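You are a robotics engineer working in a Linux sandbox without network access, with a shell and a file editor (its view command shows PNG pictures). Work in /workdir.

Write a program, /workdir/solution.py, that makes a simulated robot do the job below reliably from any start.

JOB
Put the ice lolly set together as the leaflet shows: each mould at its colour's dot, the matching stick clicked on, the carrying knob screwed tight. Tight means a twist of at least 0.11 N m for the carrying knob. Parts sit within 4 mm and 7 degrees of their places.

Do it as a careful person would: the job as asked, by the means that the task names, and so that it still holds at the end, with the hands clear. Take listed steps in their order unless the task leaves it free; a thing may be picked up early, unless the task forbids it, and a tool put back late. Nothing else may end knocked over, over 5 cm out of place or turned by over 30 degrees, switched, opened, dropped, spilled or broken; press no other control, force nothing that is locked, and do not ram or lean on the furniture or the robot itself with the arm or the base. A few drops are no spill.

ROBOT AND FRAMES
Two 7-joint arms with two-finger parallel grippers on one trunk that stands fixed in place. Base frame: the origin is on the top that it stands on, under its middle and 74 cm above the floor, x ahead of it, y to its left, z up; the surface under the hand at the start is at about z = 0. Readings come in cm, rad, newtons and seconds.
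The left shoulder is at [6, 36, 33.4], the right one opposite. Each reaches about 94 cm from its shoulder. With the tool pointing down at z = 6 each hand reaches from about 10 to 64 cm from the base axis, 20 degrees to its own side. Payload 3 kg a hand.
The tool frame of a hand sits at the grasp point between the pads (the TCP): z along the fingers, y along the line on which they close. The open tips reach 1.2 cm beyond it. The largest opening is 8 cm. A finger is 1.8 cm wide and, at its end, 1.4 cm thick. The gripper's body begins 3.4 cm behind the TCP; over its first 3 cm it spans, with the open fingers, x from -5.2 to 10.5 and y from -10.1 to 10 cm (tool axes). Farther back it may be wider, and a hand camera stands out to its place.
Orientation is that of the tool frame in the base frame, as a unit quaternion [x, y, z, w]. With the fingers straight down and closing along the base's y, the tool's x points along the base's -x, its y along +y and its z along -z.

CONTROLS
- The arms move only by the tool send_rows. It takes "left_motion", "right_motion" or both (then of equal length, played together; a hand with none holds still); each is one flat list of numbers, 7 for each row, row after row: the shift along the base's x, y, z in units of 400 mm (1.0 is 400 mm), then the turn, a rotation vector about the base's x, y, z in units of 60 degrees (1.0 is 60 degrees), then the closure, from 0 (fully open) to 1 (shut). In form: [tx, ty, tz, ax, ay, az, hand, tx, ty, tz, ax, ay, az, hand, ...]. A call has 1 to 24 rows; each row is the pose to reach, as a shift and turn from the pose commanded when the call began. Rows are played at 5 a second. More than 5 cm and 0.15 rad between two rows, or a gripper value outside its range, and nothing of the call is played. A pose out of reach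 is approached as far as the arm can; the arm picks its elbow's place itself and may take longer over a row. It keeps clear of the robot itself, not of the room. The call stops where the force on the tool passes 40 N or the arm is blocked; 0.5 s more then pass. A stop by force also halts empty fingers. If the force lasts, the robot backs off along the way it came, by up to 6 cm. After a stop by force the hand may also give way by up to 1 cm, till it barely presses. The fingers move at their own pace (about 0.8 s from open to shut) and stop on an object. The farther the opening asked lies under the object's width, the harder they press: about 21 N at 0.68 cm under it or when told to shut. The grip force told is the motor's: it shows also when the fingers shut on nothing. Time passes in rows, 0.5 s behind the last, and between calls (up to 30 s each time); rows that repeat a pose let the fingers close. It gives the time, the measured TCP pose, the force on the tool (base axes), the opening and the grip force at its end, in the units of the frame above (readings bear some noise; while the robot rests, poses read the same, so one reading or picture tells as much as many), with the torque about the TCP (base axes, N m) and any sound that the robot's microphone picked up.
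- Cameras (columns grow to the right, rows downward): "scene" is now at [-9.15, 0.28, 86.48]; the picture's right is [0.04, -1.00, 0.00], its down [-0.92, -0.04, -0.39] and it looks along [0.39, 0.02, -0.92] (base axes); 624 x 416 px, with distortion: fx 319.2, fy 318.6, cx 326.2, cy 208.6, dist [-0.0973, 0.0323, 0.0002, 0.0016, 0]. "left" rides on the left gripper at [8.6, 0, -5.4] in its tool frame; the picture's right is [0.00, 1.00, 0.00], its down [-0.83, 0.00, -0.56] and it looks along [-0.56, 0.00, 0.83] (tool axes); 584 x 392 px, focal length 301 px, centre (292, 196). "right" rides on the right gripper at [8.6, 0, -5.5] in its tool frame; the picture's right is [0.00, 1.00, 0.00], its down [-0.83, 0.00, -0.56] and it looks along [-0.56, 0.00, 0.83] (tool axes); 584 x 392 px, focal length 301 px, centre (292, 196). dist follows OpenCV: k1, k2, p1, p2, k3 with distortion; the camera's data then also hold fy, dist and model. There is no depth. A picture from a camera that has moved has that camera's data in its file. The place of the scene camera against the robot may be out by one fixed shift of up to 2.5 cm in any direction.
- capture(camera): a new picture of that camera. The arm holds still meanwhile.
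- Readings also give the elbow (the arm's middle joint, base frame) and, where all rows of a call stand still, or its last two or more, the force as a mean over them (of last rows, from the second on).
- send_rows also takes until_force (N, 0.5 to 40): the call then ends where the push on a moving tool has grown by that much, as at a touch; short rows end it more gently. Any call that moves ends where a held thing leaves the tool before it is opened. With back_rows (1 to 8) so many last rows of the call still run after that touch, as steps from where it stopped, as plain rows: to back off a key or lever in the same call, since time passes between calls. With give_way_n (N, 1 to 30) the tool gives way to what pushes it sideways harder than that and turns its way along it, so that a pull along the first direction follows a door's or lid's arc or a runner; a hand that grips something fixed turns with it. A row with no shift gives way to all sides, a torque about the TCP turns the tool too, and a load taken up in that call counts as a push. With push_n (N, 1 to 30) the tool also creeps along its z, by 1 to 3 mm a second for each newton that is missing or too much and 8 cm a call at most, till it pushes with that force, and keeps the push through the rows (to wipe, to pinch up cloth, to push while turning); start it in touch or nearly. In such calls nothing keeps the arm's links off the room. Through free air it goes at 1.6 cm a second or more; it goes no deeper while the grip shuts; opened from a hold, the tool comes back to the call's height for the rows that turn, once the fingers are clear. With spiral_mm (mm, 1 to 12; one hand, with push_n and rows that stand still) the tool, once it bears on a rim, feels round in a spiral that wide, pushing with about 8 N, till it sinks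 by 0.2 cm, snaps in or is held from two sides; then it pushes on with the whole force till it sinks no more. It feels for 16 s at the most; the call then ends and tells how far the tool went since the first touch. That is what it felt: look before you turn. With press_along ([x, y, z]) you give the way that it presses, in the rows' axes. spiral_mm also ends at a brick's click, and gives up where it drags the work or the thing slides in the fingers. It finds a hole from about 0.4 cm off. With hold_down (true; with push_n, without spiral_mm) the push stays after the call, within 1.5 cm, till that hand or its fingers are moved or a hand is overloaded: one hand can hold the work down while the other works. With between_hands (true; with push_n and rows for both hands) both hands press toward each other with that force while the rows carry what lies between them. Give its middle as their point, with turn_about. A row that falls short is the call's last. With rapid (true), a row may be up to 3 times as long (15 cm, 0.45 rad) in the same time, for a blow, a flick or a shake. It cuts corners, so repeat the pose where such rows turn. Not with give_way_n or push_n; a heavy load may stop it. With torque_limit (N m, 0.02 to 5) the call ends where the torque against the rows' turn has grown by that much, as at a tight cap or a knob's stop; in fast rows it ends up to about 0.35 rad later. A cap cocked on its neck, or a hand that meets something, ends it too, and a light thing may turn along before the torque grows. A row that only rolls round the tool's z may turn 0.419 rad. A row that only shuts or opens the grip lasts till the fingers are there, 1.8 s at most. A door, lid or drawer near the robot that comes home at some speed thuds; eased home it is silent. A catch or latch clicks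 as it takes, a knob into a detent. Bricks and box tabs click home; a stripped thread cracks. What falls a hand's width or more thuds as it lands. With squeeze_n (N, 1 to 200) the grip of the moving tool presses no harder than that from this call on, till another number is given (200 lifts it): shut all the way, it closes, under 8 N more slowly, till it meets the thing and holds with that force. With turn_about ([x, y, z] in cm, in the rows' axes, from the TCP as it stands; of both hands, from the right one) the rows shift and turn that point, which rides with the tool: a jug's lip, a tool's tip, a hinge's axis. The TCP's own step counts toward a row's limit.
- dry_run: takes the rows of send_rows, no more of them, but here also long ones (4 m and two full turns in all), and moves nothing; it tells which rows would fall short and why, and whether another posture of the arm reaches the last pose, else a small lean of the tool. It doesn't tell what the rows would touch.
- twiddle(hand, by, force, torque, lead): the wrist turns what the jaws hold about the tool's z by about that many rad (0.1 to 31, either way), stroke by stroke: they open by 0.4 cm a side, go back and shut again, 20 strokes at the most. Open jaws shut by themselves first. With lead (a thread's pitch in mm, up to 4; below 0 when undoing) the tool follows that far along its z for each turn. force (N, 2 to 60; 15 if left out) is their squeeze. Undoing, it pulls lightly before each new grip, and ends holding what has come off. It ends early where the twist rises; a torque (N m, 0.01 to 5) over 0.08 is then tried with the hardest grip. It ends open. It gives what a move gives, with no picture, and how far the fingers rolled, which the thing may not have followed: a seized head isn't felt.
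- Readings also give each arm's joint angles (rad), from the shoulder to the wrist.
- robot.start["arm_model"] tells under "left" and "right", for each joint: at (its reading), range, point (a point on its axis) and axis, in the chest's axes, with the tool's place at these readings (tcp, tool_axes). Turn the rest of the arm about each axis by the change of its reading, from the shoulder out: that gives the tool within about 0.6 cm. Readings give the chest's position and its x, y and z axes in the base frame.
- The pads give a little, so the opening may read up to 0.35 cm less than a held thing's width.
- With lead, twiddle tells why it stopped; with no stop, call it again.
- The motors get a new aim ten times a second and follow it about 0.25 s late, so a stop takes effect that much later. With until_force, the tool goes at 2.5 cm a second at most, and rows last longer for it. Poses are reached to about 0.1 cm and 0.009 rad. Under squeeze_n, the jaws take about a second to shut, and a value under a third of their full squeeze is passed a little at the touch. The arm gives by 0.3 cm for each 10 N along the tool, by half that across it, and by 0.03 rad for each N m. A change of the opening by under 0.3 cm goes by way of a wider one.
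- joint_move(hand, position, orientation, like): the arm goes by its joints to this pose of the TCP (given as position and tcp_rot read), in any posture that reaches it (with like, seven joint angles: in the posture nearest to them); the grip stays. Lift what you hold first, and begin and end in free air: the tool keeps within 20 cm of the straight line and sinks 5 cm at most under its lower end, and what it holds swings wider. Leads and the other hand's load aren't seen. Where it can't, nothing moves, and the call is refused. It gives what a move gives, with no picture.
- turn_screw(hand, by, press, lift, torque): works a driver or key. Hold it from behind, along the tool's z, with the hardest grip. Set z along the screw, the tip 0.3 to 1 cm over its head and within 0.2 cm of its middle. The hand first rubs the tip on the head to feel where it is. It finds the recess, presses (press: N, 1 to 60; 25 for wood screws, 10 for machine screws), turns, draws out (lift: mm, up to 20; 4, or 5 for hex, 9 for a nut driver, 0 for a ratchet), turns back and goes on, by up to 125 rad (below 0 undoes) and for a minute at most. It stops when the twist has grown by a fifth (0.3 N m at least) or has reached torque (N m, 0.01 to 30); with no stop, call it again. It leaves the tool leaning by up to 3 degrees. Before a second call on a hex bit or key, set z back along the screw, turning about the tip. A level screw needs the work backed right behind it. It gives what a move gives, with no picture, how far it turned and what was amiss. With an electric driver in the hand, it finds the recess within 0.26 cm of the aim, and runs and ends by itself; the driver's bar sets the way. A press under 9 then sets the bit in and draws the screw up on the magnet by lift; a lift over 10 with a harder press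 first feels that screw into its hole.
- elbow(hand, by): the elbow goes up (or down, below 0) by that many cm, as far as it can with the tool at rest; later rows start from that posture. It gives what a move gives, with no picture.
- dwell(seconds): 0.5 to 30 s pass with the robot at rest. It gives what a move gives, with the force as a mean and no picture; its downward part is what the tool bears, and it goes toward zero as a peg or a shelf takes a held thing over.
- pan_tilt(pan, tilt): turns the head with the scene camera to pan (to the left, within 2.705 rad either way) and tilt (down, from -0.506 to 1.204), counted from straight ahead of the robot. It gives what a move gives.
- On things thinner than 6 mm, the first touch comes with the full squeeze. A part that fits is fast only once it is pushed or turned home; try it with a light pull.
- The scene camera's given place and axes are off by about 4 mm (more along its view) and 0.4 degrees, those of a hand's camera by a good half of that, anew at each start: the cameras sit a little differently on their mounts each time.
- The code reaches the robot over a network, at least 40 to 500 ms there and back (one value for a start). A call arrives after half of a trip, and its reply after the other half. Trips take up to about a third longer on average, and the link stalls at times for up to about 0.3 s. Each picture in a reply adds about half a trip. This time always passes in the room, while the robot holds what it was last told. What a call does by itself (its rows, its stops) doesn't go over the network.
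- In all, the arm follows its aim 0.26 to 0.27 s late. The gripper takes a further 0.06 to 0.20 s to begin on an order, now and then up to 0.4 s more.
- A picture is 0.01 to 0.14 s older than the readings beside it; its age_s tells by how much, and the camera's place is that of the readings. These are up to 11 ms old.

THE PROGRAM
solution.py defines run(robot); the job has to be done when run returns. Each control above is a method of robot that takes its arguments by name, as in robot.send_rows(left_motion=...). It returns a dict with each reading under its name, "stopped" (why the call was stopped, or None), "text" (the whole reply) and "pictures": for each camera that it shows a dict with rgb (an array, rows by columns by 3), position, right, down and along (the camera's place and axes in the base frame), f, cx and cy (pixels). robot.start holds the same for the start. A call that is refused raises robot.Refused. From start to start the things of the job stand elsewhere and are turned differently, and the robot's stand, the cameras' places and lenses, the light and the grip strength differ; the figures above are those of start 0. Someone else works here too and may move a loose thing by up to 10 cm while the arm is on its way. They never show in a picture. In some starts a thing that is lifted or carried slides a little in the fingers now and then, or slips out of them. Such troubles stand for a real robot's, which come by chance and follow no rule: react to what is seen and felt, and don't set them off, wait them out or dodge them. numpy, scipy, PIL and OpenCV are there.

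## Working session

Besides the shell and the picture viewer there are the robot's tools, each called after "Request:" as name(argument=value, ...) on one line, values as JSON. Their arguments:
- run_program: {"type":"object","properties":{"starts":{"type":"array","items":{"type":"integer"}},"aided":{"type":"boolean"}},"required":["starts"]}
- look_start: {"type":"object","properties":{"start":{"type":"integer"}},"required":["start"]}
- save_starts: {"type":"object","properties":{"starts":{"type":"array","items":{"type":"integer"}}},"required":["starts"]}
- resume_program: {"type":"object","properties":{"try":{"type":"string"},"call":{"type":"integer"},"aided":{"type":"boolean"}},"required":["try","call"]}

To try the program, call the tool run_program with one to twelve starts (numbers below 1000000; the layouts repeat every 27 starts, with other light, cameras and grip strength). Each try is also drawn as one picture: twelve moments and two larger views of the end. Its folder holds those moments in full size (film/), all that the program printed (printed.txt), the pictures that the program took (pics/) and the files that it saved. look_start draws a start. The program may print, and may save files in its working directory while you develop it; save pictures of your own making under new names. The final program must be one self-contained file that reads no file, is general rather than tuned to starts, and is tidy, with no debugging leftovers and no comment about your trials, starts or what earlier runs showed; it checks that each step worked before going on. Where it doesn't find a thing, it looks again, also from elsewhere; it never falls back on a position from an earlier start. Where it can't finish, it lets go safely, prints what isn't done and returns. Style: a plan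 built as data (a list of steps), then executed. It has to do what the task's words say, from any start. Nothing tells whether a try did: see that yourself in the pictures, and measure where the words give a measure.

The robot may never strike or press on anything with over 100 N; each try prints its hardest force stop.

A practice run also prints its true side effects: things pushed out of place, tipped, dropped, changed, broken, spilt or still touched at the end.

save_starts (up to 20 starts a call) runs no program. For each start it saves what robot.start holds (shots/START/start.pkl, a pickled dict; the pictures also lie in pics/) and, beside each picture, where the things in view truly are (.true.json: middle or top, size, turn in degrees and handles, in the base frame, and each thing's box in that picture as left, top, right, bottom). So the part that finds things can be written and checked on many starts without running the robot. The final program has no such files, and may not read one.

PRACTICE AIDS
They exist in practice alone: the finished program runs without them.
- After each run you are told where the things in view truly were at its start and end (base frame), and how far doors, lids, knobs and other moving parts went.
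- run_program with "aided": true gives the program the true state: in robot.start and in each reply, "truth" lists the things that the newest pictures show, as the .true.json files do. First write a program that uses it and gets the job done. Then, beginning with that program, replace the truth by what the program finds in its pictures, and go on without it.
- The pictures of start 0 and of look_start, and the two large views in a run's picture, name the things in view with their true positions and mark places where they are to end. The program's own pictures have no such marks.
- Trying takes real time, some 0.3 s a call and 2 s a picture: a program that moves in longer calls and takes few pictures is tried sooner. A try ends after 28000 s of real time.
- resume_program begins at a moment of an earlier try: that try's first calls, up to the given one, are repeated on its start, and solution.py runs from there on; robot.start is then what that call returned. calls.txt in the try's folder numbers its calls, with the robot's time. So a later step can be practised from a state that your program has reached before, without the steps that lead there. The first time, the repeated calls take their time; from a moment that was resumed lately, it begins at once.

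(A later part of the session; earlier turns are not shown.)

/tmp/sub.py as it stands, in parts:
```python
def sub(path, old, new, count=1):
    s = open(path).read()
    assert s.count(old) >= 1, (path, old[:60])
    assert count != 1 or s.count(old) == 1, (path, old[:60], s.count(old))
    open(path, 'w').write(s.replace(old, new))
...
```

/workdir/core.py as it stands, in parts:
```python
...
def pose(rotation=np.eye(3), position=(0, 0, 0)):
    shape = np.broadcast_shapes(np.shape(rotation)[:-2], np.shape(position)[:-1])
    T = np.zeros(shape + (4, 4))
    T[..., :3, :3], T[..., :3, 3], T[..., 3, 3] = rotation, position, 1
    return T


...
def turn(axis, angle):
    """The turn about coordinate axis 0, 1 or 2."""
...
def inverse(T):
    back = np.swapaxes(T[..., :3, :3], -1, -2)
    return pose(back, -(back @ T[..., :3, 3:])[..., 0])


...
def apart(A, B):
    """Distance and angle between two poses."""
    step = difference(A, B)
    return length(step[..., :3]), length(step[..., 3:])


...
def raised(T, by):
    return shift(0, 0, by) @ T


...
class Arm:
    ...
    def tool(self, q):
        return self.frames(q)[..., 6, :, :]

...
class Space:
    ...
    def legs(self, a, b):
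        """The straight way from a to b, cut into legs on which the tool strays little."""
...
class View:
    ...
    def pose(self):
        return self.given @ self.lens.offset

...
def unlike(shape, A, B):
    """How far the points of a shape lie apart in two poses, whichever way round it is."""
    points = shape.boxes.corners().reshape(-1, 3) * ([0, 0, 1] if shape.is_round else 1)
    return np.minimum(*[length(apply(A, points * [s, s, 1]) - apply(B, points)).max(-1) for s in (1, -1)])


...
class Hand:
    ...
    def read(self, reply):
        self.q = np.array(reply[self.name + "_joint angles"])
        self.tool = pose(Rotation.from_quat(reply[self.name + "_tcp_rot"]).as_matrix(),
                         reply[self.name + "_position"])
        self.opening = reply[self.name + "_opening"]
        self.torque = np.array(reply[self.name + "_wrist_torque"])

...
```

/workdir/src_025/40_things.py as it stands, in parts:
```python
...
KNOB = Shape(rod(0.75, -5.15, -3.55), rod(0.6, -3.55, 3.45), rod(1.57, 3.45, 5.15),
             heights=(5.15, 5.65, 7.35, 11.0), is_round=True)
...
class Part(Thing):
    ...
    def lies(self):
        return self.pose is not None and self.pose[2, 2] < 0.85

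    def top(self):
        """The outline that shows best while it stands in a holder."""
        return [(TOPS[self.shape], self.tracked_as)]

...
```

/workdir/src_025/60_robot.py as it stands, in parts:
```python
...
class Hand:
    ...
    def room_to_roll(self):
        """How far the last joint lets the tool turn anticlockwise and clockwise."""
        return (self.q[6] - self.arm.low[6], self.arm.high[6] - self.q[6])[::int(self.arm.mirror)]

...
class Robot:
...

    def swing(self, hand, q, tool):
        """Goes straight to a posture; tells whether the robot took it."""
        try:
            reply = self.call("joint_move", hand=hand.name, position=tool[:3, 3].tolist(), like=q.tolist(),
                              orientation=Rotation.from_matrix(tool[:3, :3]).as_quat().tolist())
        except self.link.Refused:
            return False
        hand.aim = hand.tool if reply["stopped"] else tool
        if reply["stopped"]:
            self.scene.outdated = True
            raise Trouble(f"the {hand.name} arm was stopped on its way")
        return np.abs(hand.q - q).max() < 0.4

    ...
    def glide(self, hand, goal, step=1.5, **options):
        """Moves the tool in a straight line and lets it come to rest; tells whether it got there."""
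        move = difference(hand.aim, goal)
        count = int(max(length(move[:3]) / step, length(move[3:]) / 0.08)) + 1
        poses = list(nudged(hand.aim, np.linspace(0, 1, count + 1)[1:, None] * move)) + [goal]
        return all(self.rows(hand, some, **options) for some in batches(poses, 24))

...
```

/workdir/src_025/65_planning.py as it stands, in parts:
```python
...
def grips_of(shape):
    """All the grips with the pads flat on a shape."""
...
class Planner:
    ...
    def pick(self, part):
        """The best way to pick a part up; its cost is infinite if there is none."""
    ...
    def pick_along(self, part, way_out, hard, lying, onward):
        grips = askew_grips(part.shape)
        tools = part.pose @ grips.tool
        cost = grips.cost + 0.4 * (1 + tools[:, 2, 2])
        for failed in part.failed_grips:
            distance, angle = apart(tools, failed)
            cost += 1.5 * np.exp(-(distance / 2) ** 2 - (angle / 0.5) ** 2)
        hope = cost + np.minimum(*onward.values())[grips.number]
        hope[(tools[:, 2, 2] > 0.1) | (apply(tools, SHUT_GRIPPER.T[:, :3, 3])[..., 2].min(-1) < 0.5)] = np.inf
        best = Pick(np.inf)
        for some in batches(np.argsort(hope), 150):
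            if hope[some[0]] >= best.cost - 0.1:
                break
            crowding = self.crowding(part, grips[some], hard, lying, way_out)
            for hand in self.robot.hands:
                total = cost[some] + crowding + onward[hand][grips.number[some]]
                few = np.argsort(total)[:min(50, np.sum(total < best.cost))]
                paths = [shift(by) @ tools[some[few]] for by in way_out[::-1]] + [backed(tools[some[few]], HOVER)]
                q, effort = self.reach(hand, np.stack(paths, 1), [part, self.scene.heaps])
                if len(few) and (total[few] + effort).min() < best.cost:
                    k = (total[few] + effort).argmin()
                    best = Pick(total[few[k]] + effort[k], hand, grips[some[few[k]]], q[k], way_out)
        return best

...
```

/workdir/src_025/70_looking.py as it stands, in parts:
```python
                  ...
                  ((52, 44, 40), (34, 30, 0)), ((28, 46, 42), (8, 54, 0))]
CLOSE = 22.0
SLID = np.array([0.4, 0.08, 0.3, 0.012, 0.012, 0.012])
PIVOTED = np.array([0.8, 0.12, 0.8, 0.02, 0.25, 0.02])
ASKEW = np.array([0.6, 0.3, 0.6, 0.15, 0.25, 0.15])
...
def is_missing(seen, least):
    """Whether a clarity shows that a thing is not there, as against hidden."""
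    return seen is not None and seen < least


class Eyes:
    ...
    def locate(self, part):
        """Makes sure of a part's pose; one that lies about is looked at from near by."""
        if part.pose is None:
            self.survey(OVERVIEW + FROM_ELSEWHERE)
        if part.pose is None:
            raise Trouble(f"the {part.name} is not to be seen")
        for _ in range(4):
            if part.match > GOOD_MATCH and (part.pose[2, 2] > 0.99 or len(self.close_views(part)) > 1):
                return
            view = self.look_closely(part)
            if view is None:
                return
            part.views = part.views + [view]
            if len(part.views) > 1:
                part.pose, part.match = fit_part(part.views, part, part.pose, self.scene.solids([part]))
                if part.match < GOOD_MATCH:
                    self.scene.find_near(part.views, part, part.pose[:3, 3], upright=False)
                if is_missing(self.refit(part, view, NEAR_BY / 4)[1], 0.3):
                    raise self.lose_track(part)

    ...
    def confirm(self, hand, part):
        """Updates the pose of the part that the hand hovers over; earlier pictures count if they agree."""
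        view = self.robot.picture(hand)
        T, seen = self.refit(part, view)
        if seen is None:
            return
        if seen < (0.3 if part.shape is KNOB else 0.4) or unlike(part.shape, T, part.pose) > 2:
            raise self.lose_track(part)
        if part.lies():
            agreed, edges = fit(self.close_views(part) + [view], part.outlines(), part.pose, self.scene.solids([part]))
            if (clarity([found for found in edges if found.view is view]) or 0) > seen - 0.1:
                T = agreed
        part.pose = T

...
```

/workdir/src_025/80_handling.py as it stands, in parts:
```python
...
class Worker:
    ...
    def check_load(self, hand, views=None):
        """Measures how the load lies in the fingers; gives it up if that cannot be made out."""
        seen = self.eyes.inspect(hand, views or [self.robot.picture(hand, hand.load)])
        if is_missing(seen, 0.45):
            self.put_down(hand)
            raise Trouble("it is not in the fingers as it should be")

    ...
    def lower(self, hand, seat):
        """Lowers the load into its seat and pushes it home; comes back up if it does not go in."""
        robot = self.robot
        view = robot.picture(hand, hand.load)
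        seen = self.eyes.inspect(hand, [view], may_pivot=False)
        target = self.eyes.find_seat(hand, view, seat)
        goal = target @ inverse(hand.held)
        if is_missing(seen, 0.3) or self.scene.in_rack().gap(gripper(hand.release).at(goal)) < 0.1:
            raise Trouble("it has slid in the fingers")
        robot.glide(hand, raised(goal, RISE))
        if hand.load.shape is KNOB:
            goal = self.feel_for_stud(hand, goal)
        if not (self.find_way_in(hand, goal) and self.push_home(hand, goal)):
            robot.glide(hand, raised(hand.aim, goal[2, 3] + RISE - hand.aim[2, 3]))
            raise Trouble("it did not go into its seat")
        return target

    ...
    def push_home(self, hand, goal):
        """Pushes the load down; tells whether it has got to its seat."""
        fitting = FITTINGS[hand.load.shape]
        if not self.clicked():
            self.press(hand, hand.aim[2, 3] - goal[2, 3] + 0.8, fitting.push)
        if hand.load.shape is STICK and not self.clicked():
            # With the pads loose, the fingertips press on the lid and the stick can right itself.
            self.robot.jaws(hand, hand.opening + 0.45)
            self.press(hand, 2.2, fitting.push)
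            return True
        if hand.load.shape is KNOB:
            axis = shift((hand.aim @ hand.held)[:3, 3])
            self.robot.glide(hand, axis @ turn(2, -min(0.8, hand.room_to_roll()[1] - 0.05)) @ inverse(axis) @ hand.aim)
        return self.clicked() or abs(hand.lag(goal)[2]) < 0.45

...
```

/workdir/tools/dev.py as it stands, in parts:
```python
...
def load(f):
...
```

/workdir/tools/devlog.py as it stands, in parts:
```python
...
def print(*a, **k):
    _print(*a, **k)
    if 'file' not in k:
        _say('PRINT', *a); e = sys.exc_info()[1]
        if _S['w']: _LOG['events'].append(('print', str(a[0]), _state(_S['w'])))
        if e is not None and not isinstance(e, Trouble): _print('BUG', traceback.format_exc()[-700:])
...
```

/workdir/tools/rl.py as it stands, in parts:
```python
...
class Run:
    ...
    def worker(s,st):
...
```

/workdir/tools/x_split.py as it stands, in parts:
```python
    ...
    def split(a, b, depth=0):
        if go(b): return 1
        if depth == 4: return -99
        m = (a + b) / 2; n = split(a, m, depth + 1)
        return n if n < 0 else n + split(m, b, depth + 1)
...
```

```bash
cd /workdir && cat src/45_vision.py
```

```text
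# ----------------------------------------------------------------------------
# Pictures, and fitting shapes to them.
# ----------------------------------------------------------------------------

# Hue, its tolerance (degrees) and the saturation from which a colour counts.
HUES = {"red": (0, 11, 0.36), "orange": (24, 11, 0.57), "yellow": (50, 13, 0.55),
        "green": (128, 28, 0.26), "blue": (220, 18, 0.37), "purple": (266, 24, 0.22)}
WOOD_TINT = np.array([1.11, 1.0, 0.80])

PICTURE_DOWN = np.array([-0.8264, 0, -0.5631])
CAMERA_MOUNT = pose(np.stack([EY, PICTURE_DOWN, np.cross(EY, PICTURE_DOWN)], -1), (8.56, 0, -5.47))
MOUNT_SPREAD = np.array([0.13, 0.13, 0.27, 0.003, 0.003, 0.003])


def ramp(value, zero, one):
    return np.clip((value - zero) / (one - zero), 0, 1)


def kept(method):
    """Keeps the images, with values from 0 to 1, that a method of View works out."""
    @functools.wraps(method)
    def recall(view, *arguments):
        key = (method.__name__,) + arguments
        if key not in view.maps:
            view.maps[key] = np.uint8(255 * method(view, *arguments) + 0.5)
        return np.float32(view.maps[key]) / 255
    return recall


class Lens:
    """What has been learnt about one camera: how it sits on its mount, and its colour cast."""

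    def __init__(self):
        self.offset = np.eye(4)
        self.gains = np.ones(3, np.float32)

    def balance(self, views):
        wood = np.concatenate([view.rgb[view.map("wood") > 0.5][::20] for view in views])
        if len(wood) > 100:
            self.gains = np.clip(WOOD_TINT / np.median((wood + 1) / (wood[:, 1:2] + 1), 0), 0.85, 1.15).astype(np.float32)
        for view in views:
            view.maps.clear()


class View:
    """A picture, with the parts of the robot that may be in it.

    The picture's own data and the tool's reading both tell where the camera is; they are averaged.
    """

    def __init__(self, picture, tool, lens, robot):
        self.rgb = np.asarray(picture["rgb"], np.float32)
        self.given = pose(np.array([picture[k] for k in ("right", "down", "along")]).T, picture["position"])
        gap = difference(self.given, tool @ CAMERA_MOUNT)
        if length(gap[:3]) < 0.3:
            self.given = nudged(self.given, gap / 2)
        self.focus, self.centre = picture["f"], np.array([picture["cx"], picture["cy"]]) - 0.5
        self.lens, self.robot = lens, robot[robot.distances(self.given[:3, 3]) > 1.0]
        self.maps = {}

    def pose(self):
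        return self.given @ self.lens.offset

    def eye(self):
        return self.pose()[:3, 3]

    def project(self, points):
        """Pixel of each point, and its depth."""
        camera = self.pose()
        local = (points - camera[:3, 3]) @ camera[:3, :3]
        return self.centre + self.focus * local[..., :2] / np.maximum(local[..., 2:], 0.1), local[..., 2]

    def on_plane(self, pixels, z):
        camera = self.pose()
        rays = np.column_stack([(pixels - self.centre) / self.focus, np.ones(len(pixels))]) @ camera[:3, :3].T
        return camera[:3, 3] + rays * ((z - camera[2, 3]) / np.minimum(rays[:, 2], -1e-3))[:, None]

    def frames(self, pixels, border=3):
        return ((pixels > border) & (pixels < np.array(self.rgb.shape[1::-1]) - 1 - border)).all(-1)

    def shows(self, points, solids=Boxes()):
        pixels, depth = self.project(points)
        shown = self.frames(pixels) & (depth > 1)
        shown[shown] = ~(self.robot + solids).hides(self.eye(), points[shown])
        return shown

    @kept
    def unmasked(self):
        """1 where the robot is not in the picture."""
        mask = np.ones(self.rgb.shape[:2], np.float32)
        for pixels, depth in zip(*self.project(self.robot.corners())):
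            if (depth > 1.5).sum() > 3:
                cv2.fillConvexPoly(mask, cv2.convexHull(pixels[depth > 1.5].astype(np.int32)), 0)
        return mask

    def covered(self, solids):
        """1 where something stands before the table's top."""
        rows, columns = np.mgrid[2:self.rgb.shape[0]:4, 2:self.rgb.shape[1]:4]
        hidden = solids.hides(self.eye(), self.on_plane(np.column_stack([columns.ravel(), rows.ravel()]), 0.1))
        return cv2.resize(cv2.dilate(np.float32(hidden.reshape(rows.shape)), np.ones((3, 3))), self.rgb.shape[1::-1])

    @kept
    def specks(self, colour):
        """Like map, without the patches that are too large for a part."""
        sure = self.map(colour)
        size = int(6.5 * self.focus / max(self.eye()[2] - 9, 12) / 4) | 1
        large = cv2.morphologyEx(cv2.resize(sure, None, fx=0.25, fy=0.25, interpolation=cv2.INTER_AREA),
                                 cv2.MORPH_OPEN, cv2.getStructuringElement(cv2.MORPH_ELLIPSE, (size, size)))
        return sure * ramp(cv2.resize(cv2.dilate(large, np.ones((3, 3))), sure.shape[::-1]), 0.6, 0.2)

    @kept
    def map(self, colour):
        """From 0 to 1 for each pixel: how surely it has that colour ("any" is any of the six)."""
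        if colour == "any":
            return np.max([self.map(other) for other in COLOURS], 0)
        rgb = cv2.GaussianBlur(self.rgb, (0, 0), 0.5) * self.lens.gains
        hue, saturation, value = cv2.split(cv2.cvtColor(rgb, cv2.COLOR_RGB2HSV))
        saturation = saturation * value / (value + 3)
        if colour in HUES:
            middle, tolerance, least = HUES[colour]
            off = np.abs((hue - middle + 180) % 360 - 180)
            return ramp(off, tolerance + 4, tolerance - 3) * ramp(saturation, least - 0.08, least + 0.08)
        if colour == "paper":
            return ramp(saturation, 0.23, 0.13) * ramp(value, 40, 60)
        warmth = saturation * np.cos(np.radians(hue - 38))
        if colour == "wood":
            return ramp(warmth, 0.13, 0.22) * ramp(saturation, 0.6, 0.5) * ramp(np.abs(hue - 39), 22, 15)
        return ramp(warmth, 0.14, 0.04) * ramp(saturation, 0.36, 0.28) * ramp(value, 45, 70)


def sample(image, pixels):
    flat = np.float32(pixels).reshape(-1, 2)
    padded = np.resize(flat, (len(flat) // 512 + 1, 512, 2))
    values = cv2.remap(image, padded, None, cv2.INTER_LINEAR, borderMode=cv2.BORDER_REPLICATE)
    return values.reshape((-1,) + image.shape[2:])[:len(flat)].reshape(pixels.shape[:-1] + image.shape[2:])


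def silhouette(view, shape, T):
    """Points of a shape that lie on its outline in a picture, with the outward direction there."""
    hulls = []
    for piece in shape.pieces:
        pixels, depth = view.project(apply(T, piece))
        if depth.min() > 1:
            order = cv2.convexHull(np.float32(pixels), returnPoints=False).ravel()
            edge = pixels[np.roll(order, -1)] - pixels[order]
            hulls.append((piece[order], pixels[order], unit(edge[:, ::-1] * [1, -1]), length(edge)))
    spacing = max(2.0, sum(hull[3].sum() for hull in hulls) / 150)
    points, normals = [np.zeros((0, 3))], [np.zeros((0, 2))]
    for corners, pixels, outward, sides in hulls:
        ends = np.cumsum(sides)
        along = np.arange(spacing / 2, ends[-1], spacing)
        side = np.searchsorted(ends, along)
        share = (1 - (ends[side] - along) / sides[side])[:, None]
        at = corners[side] * (1 - share) + np.roll(corners, -1, 0)[side] * share
        beside = view.project(apply(T, at))[0] + 1.5 * outward[side]
        free = np.full(len(at), not shape.is_hole or unit(view.eye() - T[:3, 3]) @ T[:3, 2] > 0.4)
        for _, others, their_outward, _ in hulls:
            if others is not pixels:
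                free &= (beside @ their_outward.T - (others * their_outward).sum(1)).max(1) > 0.5
        points.append(at[free])
        normals.append(outward[side][free])
    return np.concatenate(points), np.concatenate(normals)


class Edges:
    """Where the outline of a shape really runs in one picture, looked for near where it should."""

    def __init__(self, view, shape, colour, T, solids, reach):
        points, normals = silhouette(view, shape, T)
        places = apply(T, points)
        pixels, depth = view.project(places)
        across = (normals @ view.pose()[:3, :2].T) * depth[:, None] / view.focus
        lifted = places + 0.3 * unit(view.eye() - places)
        shown = view.shows(lifted + 2 * across, solids) & view.shows(lifted - across, solids)
        self.view, self.points, self.normals = view, points[shown], normals[shown]
        self.pixels, self.weights, self.contrast = pixels[shown], np.zeros(0), np.zeros(0)
        if shown.any():
            scale = 2 * view.focus / np.median(depth)
            self.trace(colour, shape.is_hole, int(np.clip(reach * scale, 4, 50)), int(np.clip(0.4 * scale, 6, 24)))

    def trace(self, colour, is_hole, half, gloss):
        """Searches half steps of half a pixel to each side.  Gloss may pale so many steps of a rim.

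        Wood, and white that is asked for as "pale", may be told from their like by the shading alone.
        """
        steps = np.arange(-half - gloss, half + gloss + 1) / 2
        lines = self.pixels[:, None] + steps[:, None] * self.normals[:, None]
        sure, rgb = sample(self.view.map(colour), lines), np.sqrt(sample(self.view.rgb, lines) + 8)

        def moved(values, by):
            return values[..., gloss + by:values.shape[-1] - gloss + by]

        inside = np.max([moved(sure, -by) * (1 if by < 6 else 0.8) for by in range(2, gloss + 1, 2)], 0)
        light = np.log(rgb ** 2 @ [0.3, 0.59, 0.11])
        if is_hole:
            step = np.maximum(inside, moved(sure, 3)) * ramp(moved(light, 2) - moved(light, -3), 0, 0.25)
            slope = np.maximum(moved(light, 1) - moved(light, -1), 0)
        else:
            step = np.maximum(inside - (moved(sure, 4) + moved(sure, 6)) / 2, 0)
            if colour in ("pale", "wood"):
                step = np.maximum(step, 0.8 * inside * ramp(np.abs(moved(light, 2) - moved(light, -2)), 0.02, 0.12))
            change = moved(rgb.transpose(2, 0, 1), 1) - moved(rgb.transpose(2, 0, 1), -1)
            slope = np.linalg.norm(change - 0.6 * change.mean(0), axis=0)
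        steps = moved(steps, 0)
        fit = np.sqrt(step) * slope * np.exp(-0.5 * (steps / (0.45 * half)) ** 2)
        rows, best = np.arange(len(fit)), fit.argmax(1)
        window = np.clip(best[:, None] + np.arange(-3, 4), 0, 2 * half)
        peak = slope[rows[:, None], window]
        peak = np.maximum(peak - 0.5 * peak.max(1, keepdims=True), 0) + 1e-9
        offset = (peak * steps[window]).sum(1) / peak.sum(1)
        self.pixels = self.pixels + offset[:, None] * self.normals
        self.weights, self.contrast = step[rows, best], step[:, half]

    def misses(self, T):
        """By how many pixels the outline misses each edge."""
        return ((self.view.project(apply(T, self.points))[0] - self.pixels) * self.normals).sum(-1)


def settle(misses, weights, spread, prior, softness):
    """One robust step for parameters that are zero now; prior is where they are expected."""
    steps = np.vstack([np.zeros(len(spread)), 1e-4 * np.eye(len(spread))])
    values = misses(steps)
    now, slopes = values[0], (values[1:] - values[0]).T / 1e-4
    step = np.zeros(len(spread))
    for _ in range(3):
        trust = 0.5 * weights / (1 + ((now + slopes @ step) / softness) ** 2) / softness ** 2
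        information = slopes.T @ (trust[:, None] * slopes) + np.diag(spread ** -2.0)
        step = np.linalg.solve(information, prior / spread ** 2 - slopes.T @ (trust * now))
    return step


ANY_POSE = np.array([3, 3, 3, 0.6, 0.6, 0.6])
UPRIGHT = np.array([3, 3, 1, 0.004, 0.004, 0.6])
ON_TABLE = np.array([3, 3, 1e-3, 1e-4, 1e-4, 0.3])


def fit(views, outlines, T, solids, spread=ANY_POSE, reaches=(1.0, 0.7, 0.5, 0.3, 0.2, 0.15), frame=np.eye(4)):
    """The pose near T at which coloured outlines match the pictures best, and those edges.

    The pose may vary by about spread, in shifts and turns along the axes of frame.
    """
    expected, axes = T, np.kron(np.eye(2), frame[:3, :3])
    edges = []
    for reach in reaches:
        edges = [Edges(view, shape, colour, T, solids, reach) for view in views for shape, colour in outlines]
        edges = [found for found in edges if len(found.points)]
        if not edges:
            break
        step = settle(lambda steps: np.hstack([found.misses(nudged(T, steps @ axes.T)) for found in edges]),
                      np.concatenate([found.weights for found in edges]), spread,
                      difference(T, expected) @ axes, max(0.6, 4 * reach))
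        T = nudged(T, axes @ step)
    return T, edges


def match(edges):
    """From 0 to 1: how much of an outline is really there.  A few points alone count for little."""
    contrast = np.concatenate([np.zeros(0)] + [found.contrast for found in edges])
    return contrast.sum() / (len(contrast) + 25)
```

```bash
cd /workdir && cat src/50_finding.py
```

```text
# ----------------------------------------------------------------------------
# Finding things in a set of pictures.
# ----------------------------------------------------------------------------

class Volume:
    """A grid of points and what each picture shows at them."""

    def __init__(self, views, low, high, step, solids=None):
        self.views, self.low, self.step = views, np.array(low, float), step
        self.points = np.stack(np.meshgrid(*[np.arange(a, b, step, dtype=np.float32) for a, b in zip(low, high)],
                                           indexing="ij"), -1)
        self.pixels, self.shown = [], []
        for view in views:
            pixels, depth = view.project(self.points)
            shown = view.frames(pixels) & (depth > 3) & (sample(view.unmasked(), pixels) > 0.9)
            if solids:
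                shown[shown] = ~solids.hides(view.eye(), self.points[shown])
            self.pixels.append(np.float32(pixels[shown]))
            self.shown.append(shown)
        self.count = np.sum(self.shown, 0)

    def gather(self, image_of, blur, combine=np.add):
        """The sum, or another combination, of one image for each picture."""
        result = np.zeros(self.count.shape, np.float32)
        for view, pixels, shown in zip(self.views, self.pixels, self.shown):
            image = cv2.GaussianBlur(image_of(view), (0, 0), blur)
            result[shown] = combine(result[shown], sample(image, pixels))
        return result

    def somewhere(self, image_of, blur=1.5):
        """High where at least one picture has it, and a half where none sees the point."""
        return np.where(self.count > 0, self.gather(image_of, blur, np.maximum), 0.5).astype(np.float32)

    def scan(self, values, centres, turns, probes):
        """The mean of values at the probes, for each centre and each turn of the probes about it."""
        strides = np.array([values.shape[1] * values.shape[2], values.shape[2], 1])
        offsets = (np.rint(apply(turns, probes) / self.step) @ strides).astype(np.int32)
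        bases = (np.rint((centres - self.low) / self.step) @ strides).astype(np.int32)
        return np.array([values.take(base + offsets, mode="clip").mean(-1) for base in bases])


def lattice(xs, ys, zs):
    return np.array(list(itertools.product(xs, ys, zs)), float)


def best_of(scores, centres, turns):
    centre, which = np.unravel_index(scores.argmax(), scores.shape)
    return shift(centres[centre]) @ turns[which], scores.max()


def find_rack(views):
    """The rack: a white plate with wood around it and a dot of each colour at its place."""
    top = Volume(views, (-8, -48, RACK_TOP), (70, 48, RACK_TOP + 0.1), 0.3)
    white = top.somewhere(lambda view: view.map("white"), 0.7)
    wood = top.somewhere(lambda view: view.map("wood"), 0.7)
    centres = top.points[40:-40:2, 40:-40:2][white[40:-40:2, 40:-40:2] > 0.4]
    if not len(centres):
        return None
    turns = turn(2, np.radians(np.arange(0, 360, 4)))
    scores = (top.scan(white - wood, centres, turns, lattice((-10.4, -3.6, 3.6, 10.4), (-5.9, 0, 5.9), [0]))
              + top.scan(wood, centres, turns, lattice((-12.4, 12.4), (-5, 0, 5), [0])))
    dots = 0
    for colour in COLOURS:
        share = top.gather(lambda view: view.map(colour), 0.7) / (top.count + 1)
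        dots = dots + top.scan(np.minimum(share, 0.5) / 3, centres, turns, RACK_DOTS[colour][None] * [1, 1, 0])
    centre, which = np.unravel_index((scores + 3 * dots).argmax(), scores.shape)
    return shift(centres[centre] * [1, 1, 0]) @ turns[which] if dots[centre, which] > 0.4 else None


def dot_edges(views, rack, solids, reach):
    edges = [Edges(view, DOTS[colour], colour, rack, solids, reach) for view in views for colour in COLOURS]
    return [found for found in edges if len(found.points) > 8 and found.weights.mean() > 0.5]


def calibrate(views, lenses, rack, solids):
    """Fits the rack's pose and the cameras' seats on their mounts to the dots; gives that pose."""
    spread = np.concatenate([ON_TABLE] + [MOUNT_SPREAD] * len(lenses))
    for reach in (0.8, 0.4, 0.2, 0.15):
        edges, seats = dot_edges(views, rack, solids, reach), [lens.offset for lens in lenses]

        def misses(step):
            for lens, seat, part in zip(lenses, seats, step[6:].reshape(-1, 6)):
                lens.offset = nudged(seat, part)
            moved = nudged(rack, step[:6])
            return np.concatenate([found.misses(moved) for found in edges])

        prior = np.concatenate([np.zeros(6)] + [difference(seat, np.eye(4)) for seat in seats])
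        step = settle(lambda steps: np.array([misses(step) for step in steps]),
                      np.concatenate([found.weights for found in edges]), spread, prior, max(0.6, 4 * reach))
        misses(step)
        rack = nudged(rack, step[:6])
    return rack


def find_table(views):
    """Where the wood ends at the back, at the right and at the left."""
    top = Volume(views, (0, -90, 0), (95, 90, 0.1), 0.25)
    wood = top.gather(lambda view: view.map("wood"), 0.7, np.maximum)[..., 0]
    seen = top.count[..., 0] > 0

    def end(axis, sign, beyond):
        share = (wood.sum(1 - axis) / (seen.sum(1 - axis) + 20))[::sign]
        places = np.moveaxis(top.points[..., 0, axis], axis, 0)[::sign, 0]
        drop = np.convolve(share, np.repeat([-1, 1], 6), "same")
        return places[np.argmax(drop * (sign * places > beyond))]

    return end(0, 1, 55), end(1, -1, 48), end(1, 1, 45)


def find_stand(volume, taken, low, high):
    """The drying stand: a grey plate with wood to be seen around it, its middle between low and high."""
    grey = 1 - volume.somewhere(lambda view: view.map("wood"))
    grey *= volume.somewhere(lambda view: np.maximum(view.map("white"), view.map("any")))
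    centres = volume.points[:, :, round(STAND_TOP / volume.step)]
    centres = centres[grey[:, :, round(STAND_TOP / volume.step)] > 0.6]
    centres = centres[(taken.nearest(centres) > 6) & ((centres[:, :2] > low) & (centres[:, :2] < high)).all(1)]
    if not len(centres):
        return None
    turns = turn(2, np.radians(np.arange(0, 180, 4)))
    inside = lattice(np.linspace(-11.3, 11.3, 7), np.linspace(-7.3, 7.3, 5), [0])
    around = np.concatenate([lattice(np.linspace(-11, 11, 6), (-10.3, 10.3), [0]),
                             lattice((-14.3, 14.3), np.linspace(-7, 7, 4), [0])])
    scores = volume.scan(grey, centres, turns, inside) - 0.6 * volume.scan(grey, centres, turns, around)
    T, score = best_of(scores, centres * [1, 1, 0], turns)
    return fit(volume.views, [(STAND, "white")], T, taken, ON_TABLE, (1.5, 1.0, 0.5, 0.3))[0] if score > 0.55 else None


def find_leaflet(volume, rack):
    """The leaflet: a large sloping face behind the rack, through which no wood is seen."""
    solid = 1 - volume.somewhere(lambda view: view.map("wood"))
    other = volume.somewhere(lambda view: 1 - view.map("paper"))
    centres = lattice(np.arange(round(rack[0, 3]) + 16, 75), np.arange(-30, 31), [0])
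    turns = turn(2, np.radians(np.arange(-114, -65, 3)))
    slope = LEAFLET_TOP - LEAFLET_FOOT
    face = np.array([LEAFLET_FOOT + up * slope + [x, 0, 0]
                     for up in (0.04, 0.12, 0.3, 0.6) for x in np.linspace(-19.8, 19.8, 9)])
    before = lattice(np.linspace(-19, 19, 9), [LEAFLET_FOOT[1] - 1.5], [0])
    ends, beside = (np.array([LEAFLET_FOOT + up * slope + [x, 0, 0] for up in (0.03, 0.1, 0.2, 0.3) for x in (-out, out)])
                    for out in (19.8, 22.4))
    scores = sum(weight * volume.scan(values, centres, turns, points) for weight, values, points in (
        (1, solid, face), (-0.6, other, face), (0.5, other, before), (1, solid, ends), (-0.5, solid, beside)))
    T, _ = best_of(scores, centres, turns)
    return fit(volume.views, [(LEAFLET, "paper")], T, Boxes(), ON_TABLE, (1.5, 1.0, 0.6))[0]


def find_block(views, moulds, solids):
    """The wooden block, from the poses of the moulds that stand in its slots and from its outline."""
    places = np.reshape(moulds, (-1, 4, 4))[:, :3, 3]
    poses = [stood_up(MOULD, T) @ turn(2, half_turn) @ shift(-slot)
             for T in moulds if abs(T[2, 3] - BLOCK_SLOTS[0, 2]) < 0.25 for half_turn in (0, np.pi) for slot in BLOCK_SLOTS]
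    filled = [np.sum(length(apply(T, BLOCK_SLOTS)[:, None] - places) < 1.2) for T in poses]
    found = [fit(views, [(BLOCK, "wood")], T, solids, ON_TABLE / 4, (0.8, 0.5, 0.3))
             for T, count in zip(poses, filled) if count == max(filled) > 2]
    return max(found, key=lambda one: match(one[1]))[0] if found else None


def find_heaps(volume, left_edge):
    """Boxes for the large patches of colour on the table, such as clothes."""
    heaps = Boxes()
    layer = round(2 / volume.step)
    for colour in COLOURS:
        share = volume.gather(lambda view: view.map(colour), 1.5)[:, :, layer] / np.maximum(volume.count[:, :, layer], 1)
        patches = ndimage.binary_opening((share > 0.55) & (volume.points[:, :, layer, 1] < left_edge - 1), np.ones((5, 5)))
        labels, count = ndimage.label(patches)
        for label in range(1, count + 1):
            xy = volume.points[:, :, layer, :2][labels == label]
            if len(xy) * volume.step ** 2 > 80:
                variances, axes = np.linalg.eigh(np.cov(xy.T))
                a, b = 2 * np.sqrt(variances)
                spans = [(-u * a, u * a, -v * b, v * b, 0, top)
                         for u, v, top in ((0.85, 0.35, 4), (0.35, 0.85, 4), (0.62, 0.62, 8.5))]
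                heaps += Boxes.spanning(*spans).at(flat_pose(*xy.mean(0), np.arctan2(axes[1, 0], axes[0, 0])))
    return heaps


def spread_out(points, count):
    chosen = [points[0]]
    distance = np.full(len(points), np.inf)
    for _ in range(count - 1):
        distance = np.minimum(distance, length(points - chosen[-1]))
        chosen.append(points[distance.argmax()])
    return np.array(chosen)


@functools.cache
def probes(shape):
    """Points within a shape, and points a little outside it."""
    points = lattice(*[np.arange(-reach, reach + 0.01, 0.15) for reach in (3.9, 3.0, 6.3)])
    distance = shape.boxes.nearest(points)
    return spread_out(points[distance < -0.12], 36), spread_out(points[np.abs(distance - 0.9) < 0.1], 44)


def presence(volume, colour, solids):
    """The share of the pictures that show a colour at each point.

    Those that cannot tell count less: another part is in front or, for white, no wood is behind.
    """
    if colour == "white":
        unclear = {view: view.covered(solids) for view in volume.views}
    else:
        unclear = {view: np.maximum(view.map("any") - view.map(colour), 0) for view in volume.views}
    hits = volume.gather(lambda view: view.specks(colour) * (1 - unclear[view]), 0.7)
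    return (hits + 0.1) / (volume.count - 0.7 * volume.gather(unclear.get, 0.7) + 0.4)


def sightings(volume, agreement, most=3):
    """The places where the pictures agree best."""
    strength = ndimage.gaussian_filter(agreement ** 3 * (volume.count > 1), 1.2 / volume.step, mode="constant")
    places, least = [], max(0.006, 0.1 * strength.max())
    while len(places) < most and strength.max() > least:
        places.append(volume.points.reshape(-1, 3)[strength.argmax()])
        strength[length((volume.points - places[-1]) * [1, 1, 0.5]) < 5.5] = 0
    return places


def lowest(shape, T):
    return apply(T, shape.points)[..., 2].min(-1)


def unlike(shape, A, B):
    """How far the points of a shape lie apart in two poses, whichever way round it is."""
    points = shape.boxes.corners().reshape(-1, 3) * ([0, 0, 1] if shape.is_round else 1)
    return np.minimum(*[length(apply(A, points * [s, s, 1]) - apply(B, points)).max(-1) for s in (1, -1)])


def guesses(volume, values, shape, centres, turns, most):
    """The most promising poses of a shape, all different."""
    inside, outside = probes(shape)
    scores = volume.scan(values, centres, turns, inside) - 0.7 * volume.scan(values, centres, turns, outside)
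    scores[centres[:, 2:] + lowest(shape, turns) < -0.6] = -1
    centre, which = np.unravel_index(np.argsort(-scores, None)[:400], scores.shape)
    poses, chosen = shift(centres[centre]) @ turns[which], []
    while len(poses) and len(chosen) < most:
        chosen.append(poses[0])
        poses = poses[unlike(shape, poses, poses[0]) > 2.2]
    return chosen


def stood_up(shape, T):
    """The nearest pose in which a shape stands upright, on the table or in a holder."""
    height = min(shape.heights, key=lambda height: abs(height - T[2, 3]))
    return flat_pose(T[0, 3], T[1, 3], np.arctan2(T[1, 0], T[0, 0]), height)


def stands(shape, T):
    distance, angle = apart(T, stood_up(shape, T))
    return distance < 0.3 and angle < 0.045


def fit_part(views, part, T, solids, reaches=(0.8, 0.5, 0.3, 0.2, 0.15)):
    """A part's pose near T, and how well it matches.  A pose within another thing matches less."""
    solids, outlines, found = solids.near(T[:3, 3], 40), part.outlines(part.colour), []
    if T[2, 2] > 0.9995:
        found.append(fit(views, outlines[-1:], T, solids, UPRIGHT, reaches) + (0.0,))
        T, reaches = found[0][0], reaches[1:]
    found.append(fit(views, outlines, T, solids, ANY_POSE, reaches) + (0.03 * len(found),))
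    T, edges, _ = max(found, key=lambda one: match(one[1]) - one[2])
    points = apply(T, probes(part.shape)[0])
    if T[2, 2] > 0.97:
        points = points[points[:, 2] > T[2, 3] + 1.2]
    within = (solids.nearest(points) < -0.15).mean()
    return T, match(edges) - within - 0.3 * max(0, -0.3 - lowest(part.shape, T))


def find_part(views, part, place, solids, upright):
    """The best pose of a part near a place, upright or lying anyhow; its match; the views used."""
    steps, count = np.arange(-3, 3.1), 1 if part.shape.is_round else 6
    if upright:
        turns, most = turn(2, np.arange(2 * count) * np.pi / (2 * count)), 1
        offsets = lattice(steps * 0.7, steps * 0.7, part.shape.heights)
    else:
        turns = frame_along(sphere_points(130), EX)[:, None] @ turn(2, np.arange(count) * np.pi / count)
        turns, most = turns.reshape(-1, 4, 4), 8
        offsets = lattice(steps, steps, np.arange(1.3, 6.5) + max(0, place[2] - 7))
    views = sorted((view for view in views if view.frames(view.project(place)[0], -10)),
                   key=lambda view: length(view.eye() - place))[:6]
    volume = Volume(views, (*place[:2] - 9, -1), (*place[:2] + 9, 17), 0.45, solids.near(place, 12))
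    values = presence(volume, part.colour, solids) ** 1.5
    poses = guesses(volume, values, part.shape, place * [1, 1, 0] + offsets, turns, most)
    if len(poses) > 3:
        rough = [fit_part(views, part, T, solids, (1.2, 0.8, 0.5)) for T in poses]
        poses = [T for T, _ in sorted(rough, key=lambda one: -one[1])[:3]]
    return max((fit_part(views, part, T, solids) + (views,) for T in poses), key=lambda one: one[1])
```

```bash
cd /workdir && cat > /tmp/cf.py <<'EOF'
import re,glob,collections,numpy as np
R=collections.defaultdict(list)
for f in sorted(glob.glob('runs/02[125]_start*/dev.txt')):
    L=open(f).read().split('\n')
    for a,b in zip(L,L[1:]):
        m=re.search(r'\] refit (\w+ )?(mould|stick|knob) ([\d.]+|None) moved \[(.*?)\] ERR \[(.*?)\] tilt (\d+)/(\d+) yaw (-?\d+)',a)
        if m and ('confirm' in b or 'PRINT' in b):
            err=np.linalg.norm(np.array(m[5].split(),float)); 
            R[m[2],int(m[7])>20].append((None if m[3]=='None' else float(m[3]),round(float(err),2),int(m[8]),f[5:-8],a.split(']')[0]))
for k,v in R.items():
    s=np.array([x[0] for x in v if x[0] is not None])
    print(k,len(v),'none',len(v)-len(s),np.percentile(s,[0,5,10,25,50,75]).round(2))
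    print('   ',[x for x in v if (x[0] or 0)<(0.65 if k[0]!='knob' else .5) or x[1]>0.6])
R=collections.defaultdict(list)
for f in sorted(glob.glob('runs/02[125]_start*/dev.txt')):
    for a in open(f):
        m=re.search(r'\] inspect (\w+ )?(mould|stick|knob) ([\d.]+|None) held.*ERR \[(.*?)\] tilt (\d+)/(\d+) yaw (-?\d+)',a)
        if m:
            err=np.linalg.norm(np.array(m[4].split(),float)); R[m[2]].append((None if m[3]=='None' else float(m[3]),round(float(err),2),int(m[5])-int(m[6]),f[5:-8],a.split(']')[0]))
for k,v in R.items():
    s=np.array([x[0] for x in v if x[0] is not None])
    print('inspect',k,len(v),'none',len(v)-len(s),np.percentile(s,[0,5,10,25,50,75]).round(2))
    print('   ',[x for x in v if (x[0] or 1)<(0.55 if k!='knob' else .5) or x[1]>0.6])
EOF
./py /tmp/cf.py
```

```text
('stick', True) 80 none 0 [0.   0.64 0.74 0.85 0.93 0.98]
    [(0.0, 0.66, -37, '021_start0', '[299 643s'), (0.0, 0.06, 1, '021_start0', '[340 727s'), (0.62, 0.13, 1, '022_start7', '[275 568s'), (0.64, 0.11, 0, '022_start8', '[265 520s'), (0.62, 0.25, 8, '025_start1', '[223 477s')]
('stick', False) 60 none 0 [0.06 0.91 0.92 0.96 0.97 0.98]
    [(0.06, 2.22, 9, '021_start24', '[354 737s')]
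('knob', False) 23 none 0 [0.22 0.4  0.44 0.5  0.68 0.84]
    [(0.44, 0.1, 77, '021_start4', '[328 628s'), (0.22, 0.23, 75, '021_start4', '[362 698s'), (0.44, 0.13, -14, '022_start20', '[386 713s'), (0.49, 0.18, -42, '025_start19', '[421 946s'), (0.44, 0.11, -14, '025_start20', '[429 849s'), (0.4, 0.11, 16, '025_start22', '[441 871s')]
('mould', False) 133 none 0 [0.04 0.93 0.98 0.99 1.   1.  ]
    [(0.51, 0.76, -4, '022_start22', '[103 200s'), (0.04, 2.27, 10, '022_start22', '[158 295s'), (0.44, 0.61, 24, '025_start22', '[149 292s')]
('knob', True) 2 none 0 [0.2  0.23 0.26 0.36 0.52 0.67]
    [(0.2, 4.29, 77, '025_start19', '[437 978s')]
inspect mould 352 none 0 [0.64 0.72 0.77 0.81 0.84 0.88]
    []
inspect stick 488 none 36 [0.25 0.69 0.76 0.81 0.86 0.91]
    [(0.45, 0.09, 0, '021_start24', '[192 415s'), (0.54, 0.11, -5, '021_start24', '[313 653s'), (0.48, 0.12, -1, '021_start3', '[200 395s'), (0.48, 0.26, -1, '022_start18', '[204 390s'), (0.47, 0.14, -2, '022_start5', '[235 563s'), (0.5, 0.09, -2, '022_start5', '[241 578s'), (0.49, 1.11, 1, '022_start7', '[205 414s'), (0.25, 0.38, -1, '025_start1', '[229 486s')]
inspect knob 75 none 0 [0.24 0.38 0.44 0.59 0.71 0.76]
    [(0.57, 2.25, 32, '021_start0', '[483 1004s'), (0.24, 2.34, 27, '021_start0', '[490 1025s'), (0.4, 0.3, -2, '021_start0', '[562 1185s'), (0.35, 0.36, -1, '021_start24', '[423 887s'), (0.45, 0.21, -1, '021_start3', '[312 604s'), (0.58, 1.98, 27, '021_start4', '[403 781s'), (0.32, 1.46, -21, '021_start4', '[409 797s'), (0.27, 0.1, 2, '021_start4', '[469 928s'), (0.76, 0.89, -9, '021_start4', '[522 1045s'), (0.44, 0.81, -6, '021_start4', '[531 1066s'), (0.42, 0.43, -4, '021_start6', '[356 685s'), (0.44, 0.21, -2, '021_start6', '[405 767s'), (0.43, 0.15, -2, '025_start19', '[428 958s')]
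```

```bash
cd /workdir && ./py - <<'EOF'
from sub import *
sub('src/60_robot.py','''    def swing(self, hand, q, tool):
        """Goes straight to a posture; tells whether the robot took it."""
''','''    def swing(self, hand, q, tool, halvings=3):
        """Goes straight to a posture; tells whether the robot took it.  With a load it may take only short legs."""
''')
sub('src/60_robot.py','''        except self.link.Refused:
            return False
''','''        except self.link.Refused:
            middle = (hand.q + q) / 2
            return (hand.load is not None and halvings > 0
                    and self.swing(hand, middle, hand.arm.tool(middle), halvings - 1)
                    and self.swing(hand, q, tool, halvings - 1))
''')
sub('src/40_things.py','''    def top(self):''','''    def is_in_holder(self):
        return not self.lies() and self.pose[2, 3] > self.shape.heights[0] + 0.25

    def top(self):''')
sub('src/65_planning.py','''        for failed in part.failed_grips:
''','''        if part.is_in_holder():
            # Pads that close askew would turn the holder along with the part.
            cost += 3 * (grips.cost - grips_of(part.shape).cost[grips.number])
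        for failed in part.failed_grips:
''')
sub('src/70_looking.py','''        if seen < (0.3 if part.shape is KNOB else 0.4) or unlike(part.shape, T, part.pose) > 2:
''','''        least = FAINT if part.shape is KNOB else 0.4 if part.lies() else 0.7
        if seen < least or unlike(part.shape, T, part.pose) > 2:
''')
sub('src/70_looking.py','''CLOSE = 22.0
''','''CLOSE = 22.0
FAINT = 0.3
''')
sub('src/70_looking.py','''NEAR_BY / 4)[1], 0.3):''','''NEAR_BY / 4)[1], FAINT):''')
sub('src/80_handling.py','''        if is_missing(seen, 0.45):''','''        if is_missing(seen, FAINT if hand.load.shape is KNOB else 0.45):''')
sub('src/80_handling.py','''        if is_missing(seen, 0.3) or self''','''        if is_missing(seen, FAINT) or self''')
sub('src/80_handling.py','''            self.robot.glide(hand, axis @ turn(2, -min(0.8, hand.room_to_roll()[1] - 0.05)) @ inverse(axis) @ hand.aim)
''','''            started = axis @ turn(2, -min(0.8, hand.room_to_roll()[1] - 0.05)) @ inverse(axis) @ hand.aim
            self.robot.glide(hand, raised(started, -0.15))
''')
EOF
./py build.py tools/devlog.py && cat > /tmp/t1.py <<'EOF'
from rl import *
for run,names in (('025_start19',('red mould','blue mould')),('025_start22',('red mould','orange mould','blue mould')),('025_start20',('green stick','purple stick'))):
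    R=Run(run)
    for kind,name,st in R.events:
        if kind=='pick' and name in names:
            w=R.worker(st); p=w.scene.parts[name]; r=w.planner.pick(p); b=grips_of(p.shape)[r.grip.number]
            print(run,name,p.pose[:3,3].round(1),p.is_in_holder(),f"{r.cost:.1f} {r.hand.name} z{b.tool[2,3]:.1f} w{r.grip.width} p{np.degrees(np.arccos(-b.tool[2, 2].clip(-1, 1))):.0f} s{r.grip.short} k{np.degrees(apart(b.tool, r.grip.tool)[1]):.0f}")
EOF
./py /tmp/t1.py
```

```text
025_start19 red mould [23.8 29.   4.5] True 4.2 right z3.6 w2.5 p15 s0.0 k15
025_start19 blue mould [24.2 36.8  4.5] True 6.6 right z3.6 w4.5 p0 s0.0 k15
025_start22 orange mould [41.9 41.7  3.9] False 1.2 left z4.1 w2.5 p15 s0.5 k0
025_start22 red mould [25.8 27.   4.5] True 2.8 right z4.1 w2.5 p15 s0.5 k0
025_start22 blue mould [25.7 48.1  3.9] False 3.0 right z4.1 w2.5 p15 s0.5 k30
025_start20 purple stick [ 20.7 -25.6   6.1] True 1.7 left z3.3 w1.2 p15 s0.0 k0
025_start20 green stick [ 20.8 -17.8   6. ] True 1.2 left z3.3 w1.2 p0 s0.0 k0
```

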